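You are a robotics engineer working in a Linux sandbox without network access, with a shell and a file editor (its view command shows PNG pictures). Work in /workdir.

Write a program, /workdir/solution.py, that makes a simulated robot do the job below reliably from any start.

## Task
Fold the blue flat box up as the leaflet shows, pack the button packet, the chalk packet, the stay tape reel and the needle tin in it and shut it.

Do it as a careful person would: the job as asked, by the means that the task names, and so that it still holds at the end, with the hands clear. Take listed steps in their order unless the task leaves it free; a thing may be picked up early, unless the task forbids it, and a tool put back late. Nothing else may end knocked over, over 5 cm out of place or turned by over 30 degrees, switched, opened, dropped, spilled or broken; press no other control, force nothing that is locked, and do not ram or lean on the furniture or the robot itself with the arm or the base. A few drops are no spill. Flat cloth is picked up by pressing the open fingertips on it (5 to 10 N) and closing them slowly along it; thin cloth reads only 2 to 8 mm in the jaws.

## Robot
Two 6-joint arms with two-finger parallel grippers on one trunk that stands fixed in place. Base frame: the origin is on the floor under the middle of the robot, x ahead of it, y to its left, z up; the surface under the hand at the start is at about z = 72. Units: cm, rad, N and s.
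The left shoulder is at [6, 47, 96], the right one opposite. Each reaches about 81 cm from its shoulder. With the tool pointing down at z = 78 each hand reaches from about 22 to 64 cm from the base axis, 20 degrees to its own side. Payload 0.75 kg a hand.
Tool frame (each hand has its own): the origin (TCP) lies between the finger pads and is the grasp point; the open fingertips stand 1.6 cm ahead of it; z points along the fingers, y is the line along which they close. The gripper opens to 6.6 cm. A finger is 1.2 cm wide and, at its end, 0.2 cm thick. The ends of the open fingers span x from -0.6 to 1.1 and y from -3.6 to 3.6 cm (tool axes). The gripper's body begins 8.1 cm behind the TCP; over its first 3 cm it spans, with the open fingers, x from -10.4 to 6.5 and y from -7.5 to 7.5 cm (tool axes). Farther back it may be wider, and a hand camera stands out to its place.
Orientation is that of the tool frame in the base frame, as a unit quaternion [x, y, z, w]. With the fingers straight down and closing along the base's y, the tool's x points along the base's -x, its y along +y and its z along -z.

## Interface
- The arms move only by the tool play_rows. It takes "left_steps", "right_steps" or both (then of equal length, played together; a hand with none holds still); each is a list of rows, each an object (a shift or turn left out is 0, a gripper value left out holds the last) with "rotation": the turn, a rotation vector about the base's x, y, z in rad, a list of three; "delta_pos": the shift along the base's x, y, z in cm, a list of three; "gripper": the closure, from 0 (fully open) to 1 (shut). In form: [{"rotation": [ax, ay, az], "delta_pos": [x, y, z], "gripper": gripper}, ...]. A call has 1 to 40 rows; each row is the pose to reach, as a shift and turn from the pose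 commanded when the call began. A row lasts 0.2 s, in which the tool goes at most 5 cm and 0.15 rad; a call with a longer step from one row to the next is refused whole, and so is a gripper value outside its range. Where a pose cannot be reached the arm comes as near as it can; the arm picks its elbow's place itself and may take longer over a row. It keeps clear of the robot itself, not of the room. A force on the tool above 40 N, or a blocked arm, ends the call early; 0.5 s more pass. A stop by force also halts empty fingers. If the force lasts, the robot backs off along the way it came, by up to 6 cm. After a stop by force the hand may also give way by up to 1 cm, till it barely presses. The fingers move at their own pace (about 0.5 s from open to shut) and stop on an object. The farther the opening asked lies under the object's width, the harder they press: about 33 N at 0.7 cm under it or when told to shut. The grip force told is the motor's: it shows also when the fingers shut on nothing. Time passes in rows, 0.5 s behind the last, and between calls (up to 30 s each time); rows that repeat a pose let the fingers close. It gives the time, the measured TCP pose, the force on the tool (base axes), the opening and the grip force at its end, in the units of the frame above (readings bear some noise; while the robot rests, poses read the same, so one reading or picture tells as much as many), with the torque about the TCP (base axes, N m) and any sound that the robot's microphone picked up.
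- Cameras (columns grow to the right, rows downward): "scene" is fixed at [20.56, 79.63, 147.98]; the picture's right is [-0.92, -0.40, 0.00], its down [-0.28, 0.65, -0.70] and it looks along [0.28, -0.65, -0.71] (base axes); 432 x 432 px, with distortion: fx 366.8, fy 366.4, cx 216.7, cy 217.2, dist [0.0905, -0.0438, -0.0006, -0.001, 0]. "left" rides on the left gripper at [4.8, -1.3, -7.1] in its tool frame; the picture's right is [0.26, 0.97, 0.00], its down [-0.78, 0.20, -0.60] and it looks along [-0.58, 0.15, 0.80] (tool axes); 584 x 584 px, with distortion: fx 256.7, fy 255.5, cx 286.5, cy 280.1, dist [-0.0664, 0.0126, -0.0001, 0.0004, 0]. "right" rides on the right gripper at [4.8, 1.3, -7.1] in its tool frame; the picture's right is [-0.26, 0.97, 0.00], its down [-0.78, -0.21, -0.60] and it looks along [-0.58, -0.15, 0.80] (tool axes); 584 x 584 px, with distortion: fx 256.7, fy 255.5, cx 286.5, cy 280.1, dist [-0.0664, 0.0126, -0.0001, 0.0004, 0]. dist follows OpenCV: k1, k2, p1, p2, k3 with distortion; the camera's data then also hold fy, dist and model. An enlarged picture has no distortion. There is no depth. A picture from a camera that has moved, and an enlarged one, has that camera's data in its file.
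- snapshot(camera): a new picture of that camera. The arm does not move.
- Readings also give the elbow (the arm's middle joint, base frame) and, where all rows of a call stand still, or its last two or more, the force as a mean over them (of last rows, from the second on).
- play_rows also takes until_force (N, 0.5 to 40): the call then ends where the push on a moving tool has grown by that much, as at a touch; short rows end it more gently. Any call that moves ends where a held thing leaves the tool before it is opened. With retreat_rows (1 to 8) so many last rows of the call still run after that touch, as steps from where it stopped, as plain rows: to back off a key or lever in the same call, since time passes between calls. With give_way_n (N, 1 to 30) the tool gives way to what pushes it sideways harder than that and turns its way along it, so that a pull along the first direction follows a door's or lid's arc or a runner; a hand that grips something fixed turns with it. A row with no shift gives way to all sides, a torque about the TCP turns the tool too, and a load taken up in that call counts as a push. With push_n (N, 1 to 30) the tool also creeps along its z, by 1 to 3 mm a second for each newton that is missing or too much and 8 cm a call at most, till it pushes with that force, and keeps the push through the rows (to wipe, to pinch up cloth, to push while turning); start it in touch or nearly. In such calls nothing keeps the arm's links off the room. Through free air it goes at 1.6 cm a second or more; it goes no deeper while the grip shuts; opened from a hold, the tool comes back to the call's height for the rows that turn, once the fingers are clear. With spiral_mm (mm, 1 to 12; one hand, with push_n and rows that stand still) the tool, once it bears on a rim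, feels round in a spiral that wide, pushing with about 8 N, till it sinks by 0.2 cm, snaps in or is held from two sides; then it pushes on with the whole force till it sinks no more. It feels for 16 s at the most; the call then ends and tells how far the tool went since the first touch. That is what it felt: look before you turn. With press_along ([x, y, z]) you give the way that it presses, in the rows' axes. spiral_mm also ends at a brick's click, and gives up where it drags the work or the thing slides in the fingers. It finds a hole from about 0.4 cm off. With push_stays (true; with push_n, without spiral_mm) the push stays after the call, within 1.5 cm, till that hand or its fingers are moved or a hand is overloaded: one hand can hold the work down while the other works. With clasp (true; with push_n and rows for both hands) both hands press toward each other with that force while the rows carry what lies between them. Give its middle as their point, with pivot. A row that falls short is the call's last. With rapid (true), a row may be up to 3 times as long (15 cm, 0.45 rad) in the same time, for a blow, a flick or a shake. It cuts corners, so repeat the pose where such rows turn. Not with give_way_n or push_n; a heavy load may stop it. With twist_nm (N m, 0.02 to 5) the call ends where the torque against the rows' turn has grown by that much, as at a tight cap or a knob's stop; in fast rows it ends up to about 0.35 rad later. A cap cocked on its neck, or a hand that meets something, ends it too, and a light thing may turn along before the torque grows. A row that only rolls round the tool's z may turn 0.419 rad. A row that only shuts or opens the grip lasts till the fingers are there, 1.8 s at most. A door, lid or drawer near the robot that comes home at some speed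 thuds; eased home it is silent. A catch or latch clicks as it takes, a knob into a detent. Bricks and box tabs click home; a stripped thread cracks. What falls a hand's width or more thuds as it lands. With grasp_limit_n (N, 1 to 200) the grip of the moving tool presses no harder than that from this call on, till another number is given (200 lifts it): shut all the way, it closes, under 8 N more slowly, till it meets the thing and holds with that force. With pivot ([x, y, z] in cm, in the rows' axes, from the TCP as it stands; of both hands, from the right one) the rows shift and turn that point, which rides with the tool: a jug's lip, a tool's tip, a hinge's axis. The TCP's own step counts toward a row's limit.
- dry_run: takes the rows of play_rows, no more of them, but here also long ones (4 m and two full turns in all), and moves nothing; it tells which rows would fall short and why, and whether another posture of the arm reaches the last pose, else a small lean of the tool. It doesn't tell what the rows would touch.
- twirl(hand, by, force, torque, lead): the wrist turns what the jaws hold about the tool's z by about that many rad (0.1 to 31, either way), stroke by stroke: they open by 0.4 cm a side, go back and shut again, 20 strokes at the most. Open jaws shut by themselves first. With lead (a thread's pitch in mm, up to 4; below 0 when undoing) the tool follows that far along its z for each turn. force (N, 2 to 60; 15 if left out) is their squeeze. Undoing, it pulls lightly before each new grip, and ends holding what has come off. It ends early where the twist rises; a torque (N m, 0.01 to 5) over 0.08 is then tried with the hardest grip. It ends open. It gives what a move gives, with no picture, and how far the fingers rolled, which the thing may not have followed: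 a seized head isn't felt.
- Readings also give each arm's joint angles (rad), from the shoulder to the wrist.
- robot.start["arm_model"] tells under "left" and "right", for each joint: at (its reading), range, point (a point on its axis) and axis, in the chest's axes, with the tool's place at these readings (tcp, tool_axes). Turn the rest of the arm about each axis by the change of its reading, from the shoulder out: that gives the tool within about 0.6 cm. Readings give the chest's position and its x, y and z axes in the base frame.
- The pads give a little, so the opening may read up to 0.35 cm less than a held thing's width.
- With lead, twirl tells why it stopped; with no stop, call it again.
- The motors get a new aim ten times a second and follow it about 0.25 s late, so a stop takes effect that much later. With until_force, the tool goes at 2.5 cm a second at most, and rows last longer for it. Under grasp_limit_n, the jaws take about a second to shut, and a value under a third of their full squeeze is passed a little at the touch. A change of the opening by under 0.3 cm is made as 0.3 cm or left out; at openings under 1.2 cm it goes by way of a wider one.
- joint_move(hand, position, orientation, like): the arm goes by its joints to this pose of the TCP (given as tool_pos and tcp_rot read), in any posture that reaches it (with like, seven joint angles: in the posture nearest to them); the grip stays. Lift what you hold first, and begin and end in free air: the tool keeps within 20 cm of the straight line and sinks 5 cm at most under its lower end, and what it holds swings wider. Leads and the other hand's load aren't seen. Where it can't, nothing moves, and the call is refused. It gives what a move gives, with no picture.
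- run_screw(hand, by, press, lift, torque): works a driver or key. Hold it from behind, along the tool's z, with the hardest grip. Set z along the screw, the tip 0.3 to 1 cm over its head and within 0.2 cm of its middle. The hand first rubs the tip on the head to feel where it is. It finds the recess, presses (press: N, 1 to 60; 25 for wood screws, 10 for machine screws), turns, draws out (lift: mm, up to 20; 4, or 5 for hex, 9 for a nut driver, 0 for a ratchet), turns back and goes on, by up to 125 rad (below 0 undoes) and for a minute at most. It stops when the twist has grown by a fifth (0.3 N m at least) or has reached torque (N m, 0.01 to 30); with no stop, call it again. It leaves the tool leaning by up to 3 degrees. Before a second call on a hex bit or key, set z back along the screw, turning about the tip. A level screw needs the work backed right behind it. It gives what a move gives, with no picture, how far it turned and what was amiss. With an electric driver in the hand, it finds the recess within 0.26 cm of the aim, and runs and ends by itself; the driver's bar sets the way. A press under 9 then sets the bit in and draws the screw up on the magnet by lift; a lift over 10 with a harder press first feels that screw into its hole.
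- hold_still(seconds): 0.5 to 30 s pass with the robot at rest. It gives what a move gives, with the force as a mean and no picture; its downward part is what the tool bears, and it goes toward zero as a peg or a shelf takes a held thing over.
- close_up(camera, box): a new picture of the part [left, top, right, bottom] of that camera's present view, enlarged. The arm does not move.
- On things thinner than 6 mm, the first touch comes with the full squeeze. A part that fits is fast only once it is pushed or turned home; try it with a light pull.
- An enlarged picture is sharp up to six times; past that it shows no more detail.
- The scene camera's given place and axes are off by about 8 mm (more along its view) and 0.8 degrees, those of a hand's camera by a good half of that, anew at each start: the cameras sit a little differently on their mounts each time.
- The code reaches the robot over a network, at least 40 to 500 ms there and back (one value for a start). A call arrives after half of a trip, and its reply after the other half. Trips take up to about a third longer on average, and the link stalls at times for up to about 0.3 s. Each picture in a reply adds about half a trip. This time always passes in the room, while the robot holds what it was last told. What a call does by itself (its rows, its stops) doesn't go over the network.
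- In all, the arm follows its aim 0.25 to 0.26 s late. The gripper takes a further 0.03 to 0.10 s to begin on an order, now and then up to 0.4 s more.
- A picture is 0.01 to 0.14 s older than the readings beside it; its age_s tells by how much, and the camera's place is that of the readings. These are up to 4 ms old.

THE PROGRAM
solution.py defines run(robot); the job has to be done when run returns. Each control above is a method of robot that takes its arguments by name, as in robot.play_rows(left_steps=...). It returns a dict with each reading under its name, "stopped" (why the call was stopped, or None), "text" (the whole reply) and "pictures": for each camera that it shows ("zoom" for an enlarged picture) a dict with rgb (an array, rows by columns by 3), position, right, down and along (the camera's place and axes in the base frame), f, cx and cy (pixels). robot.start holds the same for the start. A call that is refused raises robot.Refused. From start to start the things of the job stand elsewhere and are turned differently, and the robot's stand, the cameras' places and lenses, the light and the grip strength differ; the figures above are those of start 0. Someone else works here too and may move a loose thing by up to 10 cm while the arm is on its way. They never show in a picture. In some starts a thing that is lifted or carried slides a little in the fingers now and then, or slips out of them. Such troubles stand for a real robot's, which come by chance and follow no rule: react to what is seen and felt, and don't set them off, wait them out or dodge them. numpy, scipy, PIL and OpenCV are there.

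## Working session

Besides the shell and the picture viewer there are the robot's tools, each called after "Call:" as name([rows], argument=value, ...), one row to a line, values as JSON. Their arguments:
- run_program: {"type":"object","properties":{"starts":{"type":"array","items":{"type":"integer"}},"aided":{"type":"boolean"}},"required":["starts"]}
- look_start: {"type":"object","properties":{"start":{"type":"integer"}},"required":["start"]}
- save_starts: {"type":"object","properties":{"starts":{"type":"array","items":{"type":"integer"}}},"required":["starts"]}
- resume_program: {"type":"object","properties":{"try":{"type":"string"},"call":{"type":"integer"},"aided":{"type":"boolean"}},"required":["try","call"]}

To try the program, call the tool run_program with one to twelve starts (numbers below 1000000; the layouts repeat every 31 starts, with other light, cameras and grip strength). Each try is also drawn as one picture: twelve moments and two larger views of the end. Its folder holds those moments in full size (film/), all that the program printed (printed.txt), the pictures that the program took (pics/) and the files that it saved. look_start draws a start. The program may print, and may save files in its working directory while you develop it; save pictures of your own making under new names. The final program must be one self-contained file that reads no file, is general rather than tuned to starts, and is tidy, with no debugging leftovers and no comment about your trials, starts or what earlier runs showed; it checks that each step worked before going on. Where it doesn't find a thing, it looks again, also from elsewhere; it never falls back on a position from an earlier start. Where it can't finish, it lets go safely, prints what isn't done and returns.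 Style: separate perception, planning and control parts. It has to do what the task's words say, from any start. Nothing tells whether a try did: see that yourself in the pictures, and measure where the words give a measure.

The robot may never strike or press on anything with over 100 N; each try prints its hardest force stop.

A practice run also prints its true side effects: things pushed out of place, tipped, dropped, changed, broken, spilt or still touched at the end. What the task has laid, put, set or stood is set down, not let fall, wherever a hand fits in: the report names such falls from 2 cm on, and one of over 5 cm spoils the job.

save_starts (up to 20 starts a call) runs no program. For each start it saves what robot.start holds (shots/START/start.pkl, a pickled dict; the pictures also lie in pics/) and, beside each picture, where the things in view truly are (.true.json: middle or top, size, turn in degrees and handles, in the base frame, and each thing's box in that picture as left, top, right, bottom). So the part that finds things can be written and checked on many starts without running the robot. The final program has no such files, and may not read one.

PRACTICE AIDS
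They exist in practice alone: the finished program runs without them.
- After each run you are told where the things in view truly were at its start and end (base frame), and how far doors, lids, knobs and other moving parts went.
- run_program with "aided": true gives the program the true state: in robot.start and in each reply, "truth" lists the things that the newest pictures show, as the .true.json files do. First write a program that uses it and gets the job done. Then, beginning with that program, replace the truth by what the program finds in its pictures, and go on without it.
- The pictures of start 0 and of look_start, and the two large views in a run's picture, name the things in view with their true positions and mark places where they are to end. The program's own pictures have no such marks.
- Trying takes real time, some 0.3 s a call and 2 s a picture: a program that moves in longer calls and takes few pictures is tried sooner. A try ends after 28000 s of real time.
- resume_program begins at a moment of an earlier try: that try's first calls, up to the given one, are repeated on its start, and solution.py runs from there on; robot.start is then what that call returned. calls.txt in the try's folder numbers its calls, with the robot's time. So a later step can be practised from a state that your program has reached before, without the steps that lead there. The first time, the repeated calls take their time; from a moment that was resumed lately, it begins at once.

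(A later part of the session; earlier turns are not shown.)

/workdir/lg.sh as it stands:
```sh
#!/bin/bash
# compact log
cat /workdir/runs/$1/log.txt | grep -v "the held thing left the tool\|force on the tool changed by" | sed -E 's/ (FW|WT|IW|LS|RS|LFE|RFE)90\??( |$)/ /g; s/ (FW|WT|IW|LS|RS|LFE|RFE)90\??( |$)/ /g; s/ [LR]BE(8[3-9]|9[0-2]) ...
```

```bash
cd /workdir && for s in 74; do echo == $s; ./lg.sh 082_start$s 170 | awk '/^m15/,/^m17/' | grep -v "desce\|glide/leave\|settl" | cut -c1-150; done; for s in 71 64; do echo == $s;  ./lg.sh 082_start$s 170 | grep -B22 "^m.. #[0-9]* roll" | grep -v "desce\|glide/leave\|settl" | cut -c1-150; done
```

```text
== 74
m15 #371 pinch WT e(1,0.53) v2:0.82 (44.9,36.1,-154)[0.1,0.2,0] FW46 WT53 LS81 LFE88 RS83 RFE87 
m16 #392 pinch >(46,52,158) e(1,0.68) v2:0.84 (45.6,51.9,158)[0.1,0.1,0] FW47 WT52 LS82 RS82 RFE88 
  #415 l glide/take tip [ 0.08 -9.97  6.75] el 80 B [-0.03 -0.14]0 F [-0.  0.  2.] M [-0. -0. -0.] w 2.04 | FW=45 WT=53 IW=2
  #416 l play/take tip [  0.19 -10.     6.62] el 81 B [ 0.02 -0.01]0 F [2. 2. 2.] M [-0.1  0.1  0. ] w 0.18 | FW=43 WT=55 IW=1
  #417 l play/lead tip [-0.13 -7.35  7.07] el 49 B [-0.24  0.1 ]1 F [-1. -0.  2.] M [ 0.1 -0.   0. ] w 0.18 | FW=57 WT=69 IW=3
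  #418 l play/lead tip [ 0.54 -4.41  5.77] el 17 B [0.56 0.54]0 F [ 3. -0.  5.] M [0.2 0.  0. ] w 0.18 | FW=78 WT=79 IW=6
  #419 l press/lead tip [ 0.51 -4.46  5.74] el 16 B [0.47 0.5 ]0 F [3. 0. 6.] M [ 0.1 -0.   0.1] w 0.19 | FW=77 WT=80 IW=6
  #420 l press/lead tip [ 0.47 -4.53  5.66] el 16 B [0.43 0.59]0 F [4. 0. 7.] M [-0.1 -0.   0. ] w 0.18 | FW=77 WT=81 IW=6
  #421 l press/lead tip [ 0.53 -4.52  5.6 ] el 16 B [0.43 0.59]0 F [ 1. -0. 11.] M [-0.2  0.  -0.4] w 0.19 | FW=76 WT=82 IW=6
  #422 l play/roll tip [ 0.78 -4.22  4.16] el 22 B [0.65 0.57]0 F [ 1.  3. 10.] M [-0.4 -0.   0.1] w 1.43 | FW=75 WT=95 IW=10
  #423 l play/roll tip [-0.04 -3.67  3.86] el 45 B [-0.03  0.4 ]0 F [ 2. -0. 10.] M [-0.3 -0.1  0. ] w 2.81 | FW=74 WT=95 IW=11
  #424 l play/roll tip [-0.01 -3.11  4.39] el 70 B [0.02 0.53]0 F [ 2. -0. 11.] M [-0.3 -0.2 -0.1] w 2.97 | FW=74 WT=95 IW=11
  #425 l play/roll tip [-0.05 -3.09  5.2 ] el 79 B [0.02 0.53]0 F [ 4.  1. 14.] M [-0.3 -0.1 -0. ] w 2.89 | FW=74 WT=95 IW=11
  #426 l play/roll tip [-0.14 -3.64  4.84] el 81 B [-0.04  1.48]0 F [ 5.  4. 19.] M [ 0.2 -0.2  0.1] w 0.0 | FW=75 WT=94 IW=14
  #427 l play/roll tip [-0.54 -4.32  4.8 ] el 61 B [-0.5   0.75]0 F [ 2.  4. 17.] M [ 0.  -0.1  0.1] w 0.0 | FW=75 WT=91 IW=17
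  #428 l play/roll tip [-0.42 -5.29  5.36] el 64 B [-0.3   1.05]0 F [ 0.  2. 16.] M [ 0.1 -0.   0. ] w 2.72 | FW=76 WT=87 IW=24
  #429 l play/roll tip [-0.25 -6.81  5.43] el 74 B [-0.21  1.09]0 F [-3.  2. 15.] M [0.3 0.1 0.1] w 6.18 | FW=78 WT=84 IW=29
  #430 l play/roll tip [-0.29 -6.94  4.18] el 88 B [-0.21  1.09]0 F [-1.  4. 20.] M [ 0.6 -0.1  0.1] w 6.27 | FW=79 WT=77 IW=43
  #431 l play/roll tip [-0.22 -6.6   3.61] el 84 B [-0.19  0.77]0 F [-1.  5. 28.] M [ 0.8 -0.2  0.1] w 4.85 | FW=83 WT=60 IW=68
  #432 l play/roll tip [ 1.87 -6.95  0.19] el 86 B [ 1.24 -1.13]0 F [-2. -4.  7.] M [ 0.2 -0.   0. ] w 3.4 | FW=88 WT=70 IW=80
  #433 l play/roll tip [ 0.54 -5.59  0.26] el 88 B [0.04 0.22]0 F [-2. -1.  2.] M [ 0.5  0.  -0.1] w 2.95 | FW=88 WT=69 IW=82
  #434 l play/clamp tip [ 0.26 -6.35  0.5 ] el 89 B [-0.23 -0.44]1 F [ 0.  2. -1.] M [ 0.1 -0.1  0.1] w 2.64 | FW=88 WT=57 IW=97
  #435 l play/clamp tip [-0.44 -7.45  1.98] el 82 B [-0.99 -1.5 ]7 F [4. 4. 1.] M [-0.2 -0.   0. ] w 2.58 | FW=88 WT=54 IW=101
  #436 l play/clamp tip [ 0.13 -7.31  0.8 ] el 86 B [-0.43 -1.27]2 F [-3. -4.  3.] M [ 1. -0.  0.] w 2.56 | FW=88 WT=54 IW=101
  #437 l play/clamp tip [-0.09 -6.84  1.4 ] el 79 B [-0.49 -0.87]12 F [4. 3. 1.] M [-0.1 -0.   0. ] w 2.36 | FW=89 WT=46 IW=111
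  #438 l play/clamp tip [ 0.05 -7.02  0.75] el 87 B [-0.49 -0.87]2 F [-4. -3. -0.] M [ 0.5 -0.2  0.1] w 2.33 | FW=89 WT=44 IW=113
  #439 l play/clamp tip [ 0.13 -7.13  1.22] el 82 B [-0.41 -1.05]3 F [-3. -3.  4.] M [ 1.  -0.1  0. ] w 2.34 | FW=89 WT=43 IW=114
  #440 l clamp/roll tip [ 0.13 -6.41  1.76] el 87 B [-0.27 -0.34]2 F [ 2.  2. -0.] M [-0.  0.  0.] w 2.79 | FW=88 WT=54 IW=98
m17 #409 roll IW e(1,0.83) v2:0.95 (46.0,52.7,158)[0.1,0.1,0] FW52 WT56/50 IW59/65 LS85 LFE92/87 RS86 RFE90/87 
== 71
  #405 l press/lead tip [-0.22 -4.57  5.65] el 16 B [-0.47  0.72]0 F [ 4. -1.  8.] M [-0.  -0.1 -0.1] w 0.18 | FW=77 WT=81 IW=6
  #406 l press/lead tip [-0.12 -4.53  5.6 ] el 16 B [-0.49  0.82]0 F [-1. -2.  8.] M [-0.2 -0.1 -0.2] w 0.18 | FW=77 WT=82 IW=5
  #407 l play/roll tip [ 0.3  -4.18  4.13] el 22 B [-0.19  0.86]0 F [-3.  0.  7.] M [-0.3  0.   0. ] w 1.73 | FW=74 WT=96 IW=9
  #408 l play/roll tip [ 0.19 -3.55  3.95] el 45 B [-0.29  0.84]0 F [-0. -0.  7.] M [-0.3 -0.   0.1] w 2.74 | FW=74 WT=96 IW=10
  #409 l play/roll tip [-0.12 -3.    4.38] el 70 B [-0.5   0.92]0 F [ 1. -1. 12.] M [-0.4 -0.2  0.1] w 3.11 | FW=74 WT=95 IW=10
  #410 l play/roll tip [-0.1  -2.95  5.26] el 78 B [-0.5   0.92]0 F [ 5. -2. 13.] M [-0.3 -0.1 -0. ] w 3.04 | FW=75 WT=94 IW=12
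  #411 l play/roll tip [-0.14 -3.59  4.86] el 82 B [-0.51  1.82]0 F [ 4.  2. 20.] M [ 0.2 -0.2 -0. ] w 0.0 | FW=75 WT=94 IW=13
  #412 l play/roll tip [-0.52 -4.04  4.88] el 61 B [-0.86  1.37]0 F [ 2.  4. 19.] M [ 0.  -0.1  0. ] w 0.0 | FW=75 WT=93 IW=15
  #413 l play/roll tip [-0.45 -5.28  5.42] el 64 B [-0.86  1.37]0 F [-5.  3. 16.] M [ 0.1 -0.1  0. ] w 2.69 | FW=76 WT=87 IW=24
  #414 l play/roll tip [-0.32 -6.97  5.61] el 74 B [-0.76  1.39]0 F [-7.  3. 14.] M [0.4 0.1 0.2] w 6.13 | FW=76 WT=86 IW=25
  #415 l play/roll tip [-0.09 -7.2   4.15] el 88 B [-0.55  1.31]0 F [-3.  2. 21.] M [ 0.7 -0.2  0.1] w 6.2 | FW=79 WT=66 IW=59
  #416 l play/roll tip [ 1.81 -6.77  1.31] el 82 B [ 0.57 -0.36]0 F [2. 2. 4.] M [0.  0.1 0. ] w 4.78 | FW=88 WT=88 IW=56
  #418 l play/roll tip [ 0.22 -6.42  1.74] el 88 B [-0.82 -0.54]1 F [-5. -1. -4.] M [-0.1 -0.  -0.1] w 3.3 | FW=88 WT=86 IW=62
  #419 l play/roll tip [-0.29 -6.25  1.64] el 89 B [-1.28 -0.09]2 F [-1. -1. -1.] M [ 0.1 -0.  -0.1] w 2.65 | FW=88 WT=92 IW=64
  #420 l play/clamp tip [-0.22 -6.35  1.46] el 90 B [-1.2   0.12]1 F [3. 1. 5.] M [0.6 0.2 0.1] w 2.02 | FW=89 WT=88 IW=75
  #421 l play/clamp tip [ 0.14 -7.14  1.19] el 81 B [-0.76 -0.23]2 F [1. 1. 5.] M [-0.  -0.3  0. ] w 1.14 | FW=90 WT=70 IW=105
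  #422 l play/clamp tip [-0.1  -7.48  1.01] el 86 B [-1.13 -0.47]0 F [-0.  1. 10.] M [ 0.2 -0.2  0. ] w 0.88 | FW=90 WT=78 IW=102
   ! 423 play_rows  ['heard: click, click']
  #423 l play/clamp tip [-0.04 -6.86  0.96] el 82 B [-1.02  0.25]0 F [-2. -1. 10.] M [ 1.1 -0.8  0. ] w 0.94 | FW=90 WT=81 IW=100
  #424 l clamp/roll tip [ 0.58 -6.55  1.16] el 86 B [-1.02  0.24]0 F [-2.  0. -3.] M [-0.1  0.   0. ] w 2.84 | FW=89 WT=81 IW=98
m17 #394 roll IW e(1,0.66) v2:0.87 (43.2,42.3,173)[0.3,0.2,-0] WT90/81 IW90/98 LBE92/88 RBE86/84
== 64
  #507 l press/lead tip [-0.   -4.53  5.73] el 16 B [0.08 0.26]0 F [-4. -2.  8.] M [-0.   0.1 -0.1] w 0.17 | FW=79 WT=79 IW=6
  #508 l press/lead tip [-0.03 -4.56  5.63] el 16 B [0.04 0.35]0 F [-0. -1.  9.] M [-0.2 -0.1  0.3] w 0.2 | FW=78 WT=82 IW=6
  #509 l play/roll tip [-0.32 -4.17  4.03] el 21 B [-0.1   0.39]0 F [3. 1. 5.] M [-0.3 -0.  -0. ] w 1.71 | FW=76 WT=96 IW=8
  #510 l play/roll tip [-0.22 -3.36  3.86] el 45 B [-0.01  0.43]0 F [2. 3. 5.] M [-0.3 -0.  -0.1] w 2.77 | FW=77 WT=96 IW=8
  #511 l play/roll tip [-0.04 -2.95  4.29] el 70 B [0.12 0.39]0 F [0. 1. 6.] M [-0.3  0.1 -0.1] w 3.11 | FW=77 WT=96 IW=8
  #512 l play/roll tip [ 0.28 -2.79  5.14] el 79 B [0.44 0.45]0 F [-1. -1.  8.] M [-0.2  0.   0. ] w 3.05 | FW=77 WT=94 IW=11
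  #513 l play/roll tip [ 0.21 -3.5   4.61] el 82 B [0.38 0.98]0 F [ 0.  3. 12.] M [ 0.2  0.2 -0. ] w 0.0 | FW=81 WT=93 IW=14
  #514 l play/roll tip [ 0.09 -4.6   4.33] el 61 B [ 0.27 -0.1 ]0 F [-1.  3. 11.] M [0.1 0.  0. ] w 0.0 | FW=82 WT=87 IW=27
  #515 l play/roll tip [-0.4  -5.56  4.19] el 63 B [ 0.01 -0.46]0 F [3. 2. 1.] M [-0.  0. -0.] w 2.83 | FW=86 WT=92 IW=28
  #516 l play/roll tip [-0.26 -7.16  4.85] el 74 B [ 0.08 -1.22]0 F [ 4.  1. -1.] M [-0.  0. -0.] w 6.19 | FW=86 WT=87 IW=22
  #517 l play/roll tip [ 0.25 -6.98  4.23] el 88 B [ 0.21 -1.26]0 F [1. 0. 3.] M [ 0.   0.1 -0. ] w 6.19 | FW=84 WT=84 IW=21
  #518 l play/roll tip [-0.2  -6.72  2.99] el 84 B [-0.18 -1.58]0 F [-2.  0.  3.] M [-0.  -0.1 -0. ] w 4.82 | FW=87 WT=91 IW=26
  #519 l play/roll tip [ 0.16 -6.58  2.29] el 88 B [-0.02 -0.82]0 F [-2. -1.  6.] M [ 0.1  0.1 -0. ] w 3.19 | FW=88 WT=98 IW=41
  #521 l play/roll tip [ 0.12 -6.22  1.27] el 90 B [ 0.1  -0.19]0 F [1. 0. 5.] M [0.  0.1 0. ] w 2.58 | FW=89 WT=97 IW=58
  #522 l play/clamp tip [ 0.13 -6.41  1.27] el 90 B [ 0.14 -0.05]0 F [-0.  3.  7.] M [ 0.4  0.1 -0.2] w 1.93 | FW=89 WT=86 IW=78
  #523 l play/clamp tip [ 0.15 -7.06  1.25] el 81 B [ 0.01 -0.24]6 F [-1.  2. 12.] M [-0.   0.2  0. ] w 0.98 | FW=90 WT=70 IW=108
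   ! 524 play_rows  ['heard: click, click']
  #524 l play/clamp tip [ 0.11 -7.12  1.14] el 86 B [ 0.01 -0.24]0 F [ 2.  2. 10.] M [0.3 0.1 0. ] w 0.87 | FW=90 WT=80 IW=101
  #525 l play/clamp tip [ 0.12 -7.17  1.07] el 82 B [ 0.01 -0.24]0 F [-1. -0.  8.] M [ 0.8 -0.2 -0. ] w 0.95 | FW=90 WT=80 IW=101
  #526 l clamp/roll tip [-0.62 -6.99  1.04] el 86 B [ 0.01 -0.24]0 F [ 5.  0. -4.] M [-0.  0. -0.] w 2.83 | FW=90 WT=80 IW=99
m21 #496 roll IW e(0,0.64) v2:0.75 (38.8,36.0,-28)[0.2,-0.4,-1] WT90/80 IW90/99 LBE182/81 
```

```bash
cd /workdir && grep -n "class Way" -A48 src/h_reach.py
```

```text
(no output)
```

```bash
cd /workdir && ./lg.sh 082_start74 170 | awk '/^m17/,/^zzz/' | grep -v "glide/leave\|settl\|press/lead\|play/roll\|clamp" | cut -c1-150 | head -44; grep -n "class Way" -A40 src/*.py | cut -d- -f3- | cut -c1-170
```

```text
m17 #409 roll IW e(1,0.83) v2:0.95 (46.0,52.7,158)[0.1,0.1,0] FW52 WT56/50 IW59/65 LS85 LFE92/87 RS86 RFE90/87 
  #451 l glide/desce tip [ 0.   -4.5   5.53] el 13 B [-0.13 -0.33]0 F [5. 2. 7.] M [ 0.4 -0.1 -0.2] w 2.04 | FW=52 WT=50 IW=65
  #454 l glide/take tip [-0.7  -7.04  5.52] el 13 B [-0.83 -2.33]0 F [ 5.  6. 12.] M [ 1.1 -0.  -0.1] w 2.04 | FW=52 WT=50 IW=65
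  #455 l play/take tip [-0.73 -7.26  5.51] el 13 B [-0.84 -2.56]0 F [ 3.  6. 18.] M [ 1.8  0.  -0.1] w 0.0 | FW=52 WT=50 IW=65
  #456 l unloa/perfo tip [-0.31 -7.68  6.55] el 10 B [-0.81 -2.65]0 F [-1. -0.  1.] M [ 0.1 -0.  -0. ] w 0.0 | FW=52 WT=50 IW=65
  #457 l grip/perfo tip [-0.38 -7.7   6.62] el 10 B [-0.81 -2.65]0 F [ 0. -0.  1.] M [ 0.1 -0.   0. ] w 2.0 | FW=52 WT=50 IW=65
m18 #447 roll IW e(1,0.48) MISHAP:take/roll v2:0.95 (47.8,54.8,157)[0.0,0.1,-0] FW52 WT56/50 IW57/65 LS85 LFE92/87 RS85 RFE90/87 
  #469 l glide/desce tip [ 0.17 -4.51  5.51] el 14 B [ 0.01 -0.06]0 F [3. 1. 3.] M [-0.1 -0.1  0.1] w 1.99 | FW=52 WT=50 IW=65
  #471 l glide/take tip [-0.43 -7.21  5.44] el 13 B [-0.35 -0.75]0 F [4. 4. 9.] M [ 0.6 -0.1 -0. ] w 1.99 | FW=52 WT=50 IW=65
  #472 l play/take tip [-0.45 -7.34  5.39] el 13 B [-0.31 -0.84]0 F [ 4.  5. 14.] M [ 1.6 -0.2 -0.3] w 0.19 | FW=51 WT=49 IW=64
  #473 l play/lead tip [ 0.94 -5.7   5.24] el 17 B [0.66 0.97]0 F [-4. -3. -0.] M [-0.3 -0.  -0. ] w 0.19 | FW=48 WT=52 IW=64
   ! 486 play_rows stopped in row 3 (left hand): the force on the tool passed its limit at 43 N (the readings are from after the stop); the commanded 
  #487 l unloa/perfo tip [-0.16 -7.09  4.77] el 88 B [0.02 1.46]0 F [-2. -1.  2.] M [ 0.2 -0.   0. ] w 5.69 | FW=59 WT=48 IW=73
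  #488 l grip/perfo tip [ 0.   -7.32  4.84] el 88 B [0.17 1.63]0 F [ 1.  2. -0.] M [0.  0.  0.1] w 6.59 | FW=57 WT=50 IW=72
  #499 l glide/desce tip [-0.04 -4.22  5.6 ] el 13 B [-0.28 -0.83]0 F [4. 3. 9.] M [ 0.6 -0.  -0.1] w 2.01 | FW=52 WT=50 IW=65
  #502 l glide/take tip [-0.65 -6.93  5.49] el 13 B [-1.01 -3.45]0 F [ 7.  8. 20.] M [ 2.1 -0.  -0.3] w 2.01 | FW=52 WT=50 IW=65
  #503 l play/take tip [-0.82 -7.29  5.56] el 12 B [-1.1 -3.8]0 F [ 4.  9. 24.] M [ 2.4  0.1 -0.3] w 0.0 | FW=52 WT=50 IW=65
  #504 l unloa/perfo tip [-0.32 -7.78  6.95] el 8 B [-1.03 -3.98]0 F [-2. -1. -2.] M [ 0.1 -0.   0. ] w 0.0 | FW=52 WT=50 IW=65
  #505 l grip/perfo tip [-0.29 -7.74  6.99] el 8 B [-1.03 -3.98]0 F [-3. -1. -2.] M [ 0.1 -0.   0. ] w 2.0 | FW=52 WT=50 IW=65
m20 #495 roll IW e(1,0.49) MISHAP:take/roll v2:0.87 (49.1,56.5,160)[0.1,0.2,-0] FW55? WT56? IW54/65 LS84 RS85 
  #517 l glide/desce tip [ 0.48 -4.53  5.48] el 14 B [-0.01 -0.08]0 F [4. 1. 3.] M [ 0.1 -0.   0. ] w 1.97 | FW=52 WT=50 IW=65
  #519 l glide/take tip [-0.41 -7.05  5.44] el 13 B [-0.47 -0.88]0 F [4. 3. 9.] M [ 0.7  0.1 -0.1] w 1.97 | FW=51 WT=50 IW=65
  #520 l play/take tip [-0.53 -7.18  5.42] el 13 B [-0.53 -1.01]0 F [-2.  3.  8.] M [1.1 0.  0.2] w 0.19 | FW=51 WT=50 IW=64
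  #521 l play/lead tip [ 1.06 -5.62  5.32] el 17 B [0.79 0.64]0 F [-4. -3.  0.] M [-0.2  0.1 -0. ] w 0.19 | FW=50 WT=52 IW=64
  #539 l unloa/perfo tip [ 0.06 -6.21  1.58] el 89 B [0.24 7.77]0 F [-0.  1.  0.] M [ 0.  0. -0.] w 0.0 | FW=40 WT=53 IW=65
  #540 l grip/perfo tip [ 0.25 -6.17  1.56] el 89 B [0.24 7.77]0 F [3. 2. 2.] M [-0.   0.1 -0. ] w 2.0 | FW=40 WT=53 IW=65
  #551 l glide/desce tip [ 0.22 -5.64  5.59] el 22 B [ 0.02 -0.09]0 F [4. 0. 3.] M [-0.  -0.1  0. ] w 2.01 | FW=40 WT=53 IW=65
  #554 l glide/take tip [ 0.06 -8.51  5.09] el 23 B [ 0.02 -0.09]0 F [2. 1. 2.] M [-0.  -0.1  0. ] w 2.01 | FW=40 WT=53 IW=65
  #555 l play/take tip [-0.15 -8.54  4.81] el 23 B [-0.04 -0.22]0 F [3. 1. 3.] M [ 0.  -0.1 -0.1] w 0.19 | FW=41 WT=53 IW=64
  #556 l play/lead tip [-0.02 -6.89  5.68] el 20 B [-0.    1.08]2 F [-3. -1. -0.] M [ 0.1 -0.  -0.1] w 0.18 | FW=44 WT=53 IW=62
  #557 l play/lead tip [ 0.15 -4.36  6.06] el 17 B [0.32 3.34]3 F [ 3. -0.  3.] M [ 0.1 -0.1 -0.1] w 0.18 | FW=46 WT=53 IW=62
   ! 574 play_rows stopped in row 2 (left hand): the force on the tool passed its limit at 45 N (the readings are from after the stop); the commanded 
  #575 l unloa/perfo tip [-0.56 -8.51  5.04] el 85 B [ 0.26 -3.84]0 F [ 2. -1.  0.] M [-0.1  0.  -0.1] w 4.03 | FW=32 WT=57 IW=72
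  #576 l grip/perfo tip [-0.68 -8.4   5.07] el 85 B [ 0.23 -4.61]0 F [-1. -2.  1.] M [-0.  -0.1  0.1] w 6.02 | FW=31 WT=57 IW=72
m23 #583 roll IW  v2:0.90 (47.6,53.6,153)[0.1,0.2,0] FW40? WT60? IW60? LS85 LFE89 RS85 
#583 LET GO the inner wall would not go where it should
m24 #594 roll IW  v2:0.91 (47.6,53.6,153)[0.1,0.2,0] FW40? WT60? IW60/65 LS85 LFE92/88 RS85 RFE91/88 
#594 LET GO the inner wall would not go where it should
m25 #606 roll IW  v2:0.92 (47.6,53.6,153)[0.1,0.2,0] FW41 WT60? IW58/65 LS85 LFE93/88 RS85 RFE92? 
#606 LET GO the inner wall would not go where it should
m26 #617 roll IW  v2:0.92 (47.6,53.6,152)[0.1,0.2,1] FW40 WT59/55 IW60/65 LS85 LFE92/88 RS86? RFE89 
TROUBLE the inner wall would not go where it should
end #617 clock 1160.3 real 1546
src/i_sites.py:31:class Way:
    """One way to make a move: the tool's poses, led in from above, and the carton's state at each."""

    def __init__(self, poses, states, lead=5.0, cost=0.0, clears=None, **details):
        self.poses, self.states, self.cost = poses, states, cost
        self.hover = poses[0].shifted(-lead * poses[0].R[:, 2])
        self.top = self.hover.shifted(EZ * max(0.0, (clears or ceiling(states[0])) - self.hover.p[2]))
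        self.__dict__.update(details)

    def fits(self):
        """Whether the hand's body keeps off the carton."""
        pairs = list(zip([self.hover] + self.poses, self.states[:1] + self.states))
        return min(hand_gap(pose, rim_points(state)) for pose, state in pairs[::2] + pairs[-1:]) > 0.2

    def outline(self):
        states = self.states[::max(1, len(self.states) // 5)] + self.states[-1:]
        points = np.vstack([rim_points(state, 5) for state in states])
        points = points[np.argsort(points[:, 2])]
        return points[np.unique(np.round(points[:, :2] / 2), axis=0, return_index=True)[1]]

    def merit(self, linkage, room, shifts=np.zeros((1, 3)), turns=np.eye(3)[None]):
        """The joints along the way and its ease, for the carton as it lies or moved by each turn and shift."""
        p, R = stacked(densified([self.top, self.top, self.hover, *self.poses], 2.0))
        return path_merit(linkage, room, np.einsum("gij,nj->gni", turns, p) + shifts[:, None], turns[:, None] @ R)


def easiest(ways, linkage, room, start):
    """Index, first posture and ease of the best of the ways, for an arm in the start posture."""
    rated = [(index, *way.merit(linkage, room)) for index, way in enumerate(ways) if way.fits()]
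    if not rated:
        return None, None, -1.0
    index, q, ease = max(rated, key=lambda r: (
        min(r[2][0], 0.6) - ways[r[0]].cost * (r[2][0] > 0.1) - 0.02 * np.abs(r[1][0, 0] - start).sum()))
    return index, q[0, 0], float(ease[0])


def slide(carton, shift, yaw, shares):
    """Turns and shifts (shares along the last axis) that slide the carton by so much, spinning about its middle."""
    middle = rim_points(carton).mean(0)
    turns = spin(2, np.radians(np.multiply.outer(yaw, shares)))
    return turns, middle + np.asarray(shift)[..., None, :] * shares[:, None] - turns @ middle
```

```bash
cd /workdir && ./lg.sh 082_start64 170 | grep "^m\|unsure" | head -26 | cut -c1-170; cat src/e_tracker.py | sed -n 1,140p
```

```text
m00 #25 pry LS e(1,0.78) v2:0.97 (41.7,27.2,-19)[0.2,-0.5,-1] LS15
m01 #50 pry LS e(1,0.74) v2:0.98 (42.0,27.1,-19)[0.2,-0.5,-1] LS27
m02 #74 pry LS e(1,0.68) v2:0.98 (41.4,27.4,-19)[0.1,-0.4,-1] LS27
m03 #94 pry LS e(1,0.72) v2:0.98 (41.3,27.4,-19)[0.1,-0.4,-0] LS43
m04 #120 pinch LS e(4,0.43) v2:0.78 (41.4,27.4,-19)[0.2,-0.4,-0] LS64/84
m05 #138 pinch LS e(3,0.43) v2:0.81 (41.7,27.4,-19)[0.2,-0.5,-0] LS84
m06 #157 pinch >(39,34,-123) e(1,1.0) v2:0.97 (39.0,34.5,-123)[0.2,-0.5,-0] LS84
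m07 #175 pry RS e(1,0.99) v2:0.96 (39.0,35.1,-124)[0.2,-0.4,-1] LS84 RS8
m08 #200 pry RS e(1,0.99) v2:0.94 (39.1,35.7,-125)[0.2,-0.4,-1] LS84 RS24
m09 #224 pry RS e(1,0.99) v2:0.96 (39.0,36.3,-127)[0.2,-0.4,0] LS84 RS25
m10 #245 pry RS e(1,0.99) v2:0.93 (38.3,36.1,-128)[0.2,-0.4,-0] LS84 RS29
m11 #269 pry RS e(1,0.99) v2:0.92 (38.8,37.1,-128)[0.3,-0.4,-0] LS84 RS46
m12 #292 pinch RS e(0,0.53) v2:0.90 (38.9,37.1,-128)[0.2,-0.4,-0] LS84 RS84
m13 #312 pinch LFE e(1,0.99) v2:0.87 (39.8,37.0,-123)[0.2,-0.5,0] LS81 LFE83 RS85
m14 #335 pinch LBE e(0,0.64) v2:0.88 (39.5,38.5,-131)[0.2,-0.5,-0] LS81 LFE85 LBE181/81 RS85
m15 #356 pinch >(38,37,-35) e(1,0.99) v2:0.85 (37.8,36.6,-35)[0.2,-0.5,-1] LS82 LFE86 LBE182/81 RS84
m16 #374 pinch RFE e(0,0.81) v2:0.82 (38.8,37.2,-39)[0.2,-0.5,-0] LS83 LFE84 LBE183/81 RS83 RFE85
m17 #397 pinch RBE e(1,0.42) v2:0.81 (39.0,35.5,-32)[0.2,-0.5,0] LS82 LFE85 LBE182/81 RS85 RFE86 RBE81
m18 #419 pinch RBE e(1,0.58) v2:0.83 (39.2,35.0,-28)[0.2,-0.5,-1] LS83 LFE85 LBE183/81 RS83 RFE86 
   unsure 2 0.74 {'FW': (54, 14, 52)}
m19 #437 pinch FW e(4,0.29) v4:0.69 (39.1,35.0,-28)[0.2,-0.4,-0] FW54 LS81 LFE87 LBE183/81 RS81? RFE88? 
   unsure 2 0.69 {'FW': (44, 65, 108), 'WT': (58, 51, 76), 'LBE': (183, 3, 40)}
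   unsure 4 0.67 {'FW': (47, 146, 205), 'WT': (54, 124, 157), 'LBE': (183, 7, 95)}
   unsure 5 0.65 {'FW': (47, 195, 268), 'WT': (54, 169, 204), 'LBE': (183, 7, 104)}
   unsure 6 0.69 {'FW': (47, 273, 343), 'WT': (54, 241, 278), 'LBE': (183, 11, 122)}
m20 #467 pinch WT e(0,0.91) v6:0.69 (39.1,35.8,-28)[0.2,-0.4,0] FW47 WT54 LS82 LFE89 LBE183/81 RS81 RFE89 


# ---------------------------------------------------------------- perception: calibration and tracking

BLOCK = {"left": slice(0, 12), "right": slice(12, 24), "scene": slice(24, 30)}
PLACE, ANGLES, UNKNOWNS = slice(30, 36), slice(36, 36 + len(FOLDS)), 36 + len(FOLDS)
HAND_SPREAD = [*np.radians([0.6, 0.6, 0.8, 2.0, 2.0, 3.0]), 0.45, 0.45, 0.45, *np.radians([0.4] * 3)]
SCENE_SPREAD = [1.0, 1.0, 1.0, *np.radians([0.8] * 3)]
SHAKE_SPREAD = np.array([0.05, 0.05, 0.05, *np.radians([0.1] * 3)])


class Tracker:
    """One joint estimate of the arms' joint offsets, the cameras' mounts and the carton's state."""

    def __init__(self, linkages, mounts):
        self.linkages, self.mounts = linkages, mounts
        self.errors = np.zeros(30)
        self.carton = Carton.on_table(0, 0, 0)
        self.cov = np.diag(np.square([*HAND_SPREAD, *HAND_SPREAD, *SCENE_SPREAD, 3, 3, 0.1, 1e-3, 1e-3, 0.1,
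                                      *[2e-3] * len(FOLDS)]))

    def adopt(self, other):
        self.errors, self.carton, self.cov = other.errors, other.carton, other.cov

    def offsets(self, hand):
        return self.errors[BLOCK[hand]][:6]

    def mount(self, hand):
        error = self.errors[BLOCK[hand]]
        return Pose(self.mounts[hand].p + error[6:9], turn(error[9:]) @ self.mounts[hand].R)

    def camera(self, picture):
        """Where the picture was really taken, and how that pose moves with the calibration."""
        error = self.errors[BLOCK[picture.camera]]
        if picture.camera == "scene":
            return Pose(picture.pose.p + error[:3], turn(error[3:]) @ picture.pose.R), np.eye(6)
        linkage = self.linkages[picture.camera]
        tool, points, axes = linkage.chain(picture.joints + error[:6])
        told = linkage.tool(picture.joints).inverse() @ picture.pose
        pose = tool @ Pose(told.p + error[6:9], turn(error[9:]) @ told.R)
        by_joints = np.vstack([np.cross(axes, pose.p - points).T, axes.T])
        return pose, np.hstack([by_joints, np.kron(np.eye(2), tool.R)])

    def expecting(self, carton, shift, yaw, folds):
        """A copy that takes the carton to be like this, give or take cm, degrees and degrees for the named folds."""
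        spread = np.zeros(UNKNOWNS)
        spread[PLACE] = shift, shift, 0, 0, 0, np.radians(yaw)
        spread[ANGLES] = np.radians([folds.get(name, 0.0) for name in FOLDS])
        other = copy.copy(self)
        other.carton, other.cov = carton, self.cov + np.diag(spread ** 2)
        if is_rolled(carton):
            fixed = [ANGLES.start + FOLDS.index(name) for name in LOCKED]
            other.carton = carton.changed(LOCKED)
            other.cov[fixed] = other.cov[:, fixed] = 0.0
            other.cov[fixed, fixed] = np.radians(0.3) ** 2
        return other

    def doubt(self, name):
        return np.degrees(np.sqrt(np.diag(self.cov)[ANGLES][FOLDS.index(name)]))

    def apply(self, errors, carton, change):
        self.errors = errors + change[:30]
        pose = Pose(carton.pose.p + change[PLACE][:3], turn(change[PLACE][3:]) @ carton.pose.R)
        angles = {name: carton.angles[name] + step for name, step in zip(FOLDS, np.degrees(change[ANGLES]))}
        self.carton = Carton(pose, angles)

    def edge_rows(self, picture, shake, reach):
        """Linear equations from one picture: by the unknowns, by its own shake, and the misses."""
        camera, by_errors = self.camera(picture)
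        camera = Pose(camera.p + shake[:3], turn(shake[3:]) @ camera.R)
        chosen, points, slopes, misses = edge_evidence(picture, camera, self.carton, reach)
        found = np.isfinite(misses)
        chosen, points, slopes, misses = chosen[found], points[found], slopes[found], misses[found]
        by_camera = -np.hstack([slopes, np.cross(points - camera.p, slopes)])
        rows = np.zeros((len(misses), UNKNOWNS))
        rows[:, BLOCK[picture.camera]] = by_camera @ by_errors
        rows[:, PLACE] = np.hstack([slopes, np.cross(points - self.carton.pose.p, slopes)])
        placed = self.carton.placements()
        hinges = np.array([placed[name](PANELS[name].hinge) for name in FOLDS])
        axes = np.array([placed[name].R @ PANELS[name].axis for name in FOLDS])
        swing = np.cross(axes, points[:, None] - hinges)
        rows[:, ANGLES] = np.einsum("nfi,ni->nf", swing, slopes) * RIM_MOVED_BY[chosen]
        return rows, by_camera, misses

    def fit(self, pictures, reaches, guess=None):
        """Correct everything by the carton's edges, seeking them within ever fewer pixels."""
        errors, carton, prior = self.errors, self.carton, np.linalg.inv(self.cov)
        state = np.zeros(UNKNOWNS + 6 * len(pictures))
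        if guess is not None:
            state[PLACE] = np.r_[guess.pose.p - carton.pose.p, rotvec_of(guess.pose.R @ carton.pose.R.T)]
            state[ANGLES] = np.radians([guess.angles[name] - carton.angles[name] for name in FOLDS])
        stiffness = np.diag(np.r_[np.zeros(UNKNOWNS), np.tile(SHAKE_SPREAD ** -2, len(pictures))])
        stiffness[:UNKNOWNS, :UNKNOWNS] = prior
        for reach in reaches:
            self.apply(errors, carton, state)
            blocks, misses = [], []
            for index, picture in enumerate(pictures):
                own = slice(UNKNOWNS + 6 * index, UNKNOWNS + 6 * index + 6)
                rows, by_camera, miss = self.edge_rows(picture, state[own], reach)
                blocks.append(np.pad(rows, ((0, 0), (0, 6 * len(pictures)))))
                blocks[-1][:, own] = by_camera
                misses.append(miss)
            rows, misses, step = np.vstack(blocks), np.concatenate(misses), np.zeros(len(state))
            for _ in range(4):
                weights = 1 / (1 + ((misses - rows @ step) / (0.3 * reach)) ** 2) / (1.0 + 0.4 * reach) ** 2
                information = stiffness + rows.T @ (rows * weights[:, None])
                step = np.linalg.solve(information, rows.T @ (weights * misses) - stiffness @ state)
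            state = state + step
        self.apply(errors, carton, state)
        self.cov = np.linalg.inv(information)[:UNKNOWNS, :UNKNOWNS]

    def fit_fingertips(self, hand, pictures):
        """Correct a hand camera's mount by where it shows the fingertips."""
        for point, pixel in find_fingertips(pictures, self.mount(hand)):
            mount = self.mount(hand)
            slopes = pictures[0].slopes(point[None], mount)[0]
            rows = np.zeros((2, UNKNOWNS))
            rows[:, BLOCK[hand]][:, 6:] = -np.hstack([slopes, np.cross(point - mount.p, slopes)])
            gain = self.cov @ rows.T @ np.linalg.inv(rows @ self.cov @ rows.T + 1.2 ** 2 * np.eye(2))
            self.apply(self.errors, self.carton, gain @ (pixel - pictures[0].project(point, mount)))
            self.cov = self.cov - gain @ rows @ self.cov

    def agreement(self, pictures, carton=None, fold=None, lenient=False):
        """How many rim points (of those that a fold moves) lie on an edge, and how many should show.

        A lenient count does not miss them where blue lies on blue or in deep shade.
        """
        hits = total = 0
        for picture in pictures:
            camera = self.camera(picture)[0]
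            chosen, points, _, misses = edge_evidence(picture, camera, carton or self.carton, 3)
            found = np.abs(misses) < 2.5
            counted = RIM_MOVED_BY[chosen, FOLDS.index(fold)] if fold else np.ones(len(chosen), bool)
            if lenient and len(chosen):
                counted &= found | (sample(picture.edgeless, picture.project(points, camera)[None])[0] < 0.5)
            hits, total = hits + (found & counted).sum(), total + counted.sum()
        return hits, total
```

```bash
cd /workdir && grep -n "def follow_carton" -B32 -A44 src/f_search.py | cut -d- -f2- | cut -c1-170
```

```text
                return base.changed({name: base.angles[name] + 6 * amount * sense for name, sense in kind.items()})
            shift, yaw = kind
            return base.changed(pose=Pose(base.pose.p + amount * shift, turn_deg(EZ, yaw * amount) @ base.pose.R))

        bends = [{name: 1} for name in folds] + [{name: 1, parent: -1} for name in folds for parent in folds
                                                 if parent in lineage(name)[:-1]]
        best = self.score(carton)
        for step in steps:
            for _ in range(8):
                before = best
                for kind in [(EX, 0), (EY, 0), (0 * EX, 3)] + (bends if step <= 2.0 else []):
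                    for trial in (varied(carton, kind, step), varied(carton, kind, -step)):
                        score = self.score(trial)
                        if score > best + 3:
                            best, carton = score, trial
                            break
                if best == before:
                    break
        return carton


def scan_fold(tracker, pictures, silhouettes, carton, name, span):
    """The carton with one fold set to where its edges and its outline show best."""
    def merit(angle):
        trial = carton.changed({name: angle})
        hits, total = tracker.agreement(pictures, trial, name)
        return hits - 0.35 * total + 0.1 * silhouettes.score(trial) - 4 * ((angle - tracker.carton.angles[name]) / span) ** 2

    angles = tracker.carton.angles[name] + np.arange(-span, span + 1, 3.0)
    return carton.changed({name: max(angles[(angles > -25) & (angles < 185)], key=merit)})


121:def follow_carton(prior, pictures):
    """A copy of the tracker that is brought up to date with new pictures."""
    loose = [name for name in FOLDS if prior.doubt(name) > 4]
    silhouettes, rough, tracker = Silhouettes(prior, pictures), copy.copy(prior), copy.copy(prior)
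    rough.fit(pictures, (10, 7, 5, 3), silhouettes.climb(prior.carton, loose))
    guess = rough.carton
    for name in loose:
        guess = scan_fold(prior, pictures, silhouettes, guess, name, min(3 * prior.doubt(name), 100))
    tracker.fit(pictures, (6, 5, 4, 3, 3), guess)
    return tracker


def fit_merit(tracker, pictures):
    """How well the tracker's carton fits the pictures, by its edges and by the share of the blue that it covers."""
    silhouettes = Silhouettes(tracker, pictures)
    return rim_share(tracker, pictures) + silhouettes.score(tracker.carton) / silhouettes.blue


def is_convincing(tracker, pictures, folds):
    """Whether most of the rim lies on edges, also that of each of these folds."""
    shown = [name for name in folds if tracker.agreement(pictures, fold=name)[1] > 8]
    return rim_share(tracker, pictures) > 0.62 and all(rim_share(tracker, pictures, name) > 0.3 for name in shown)
```

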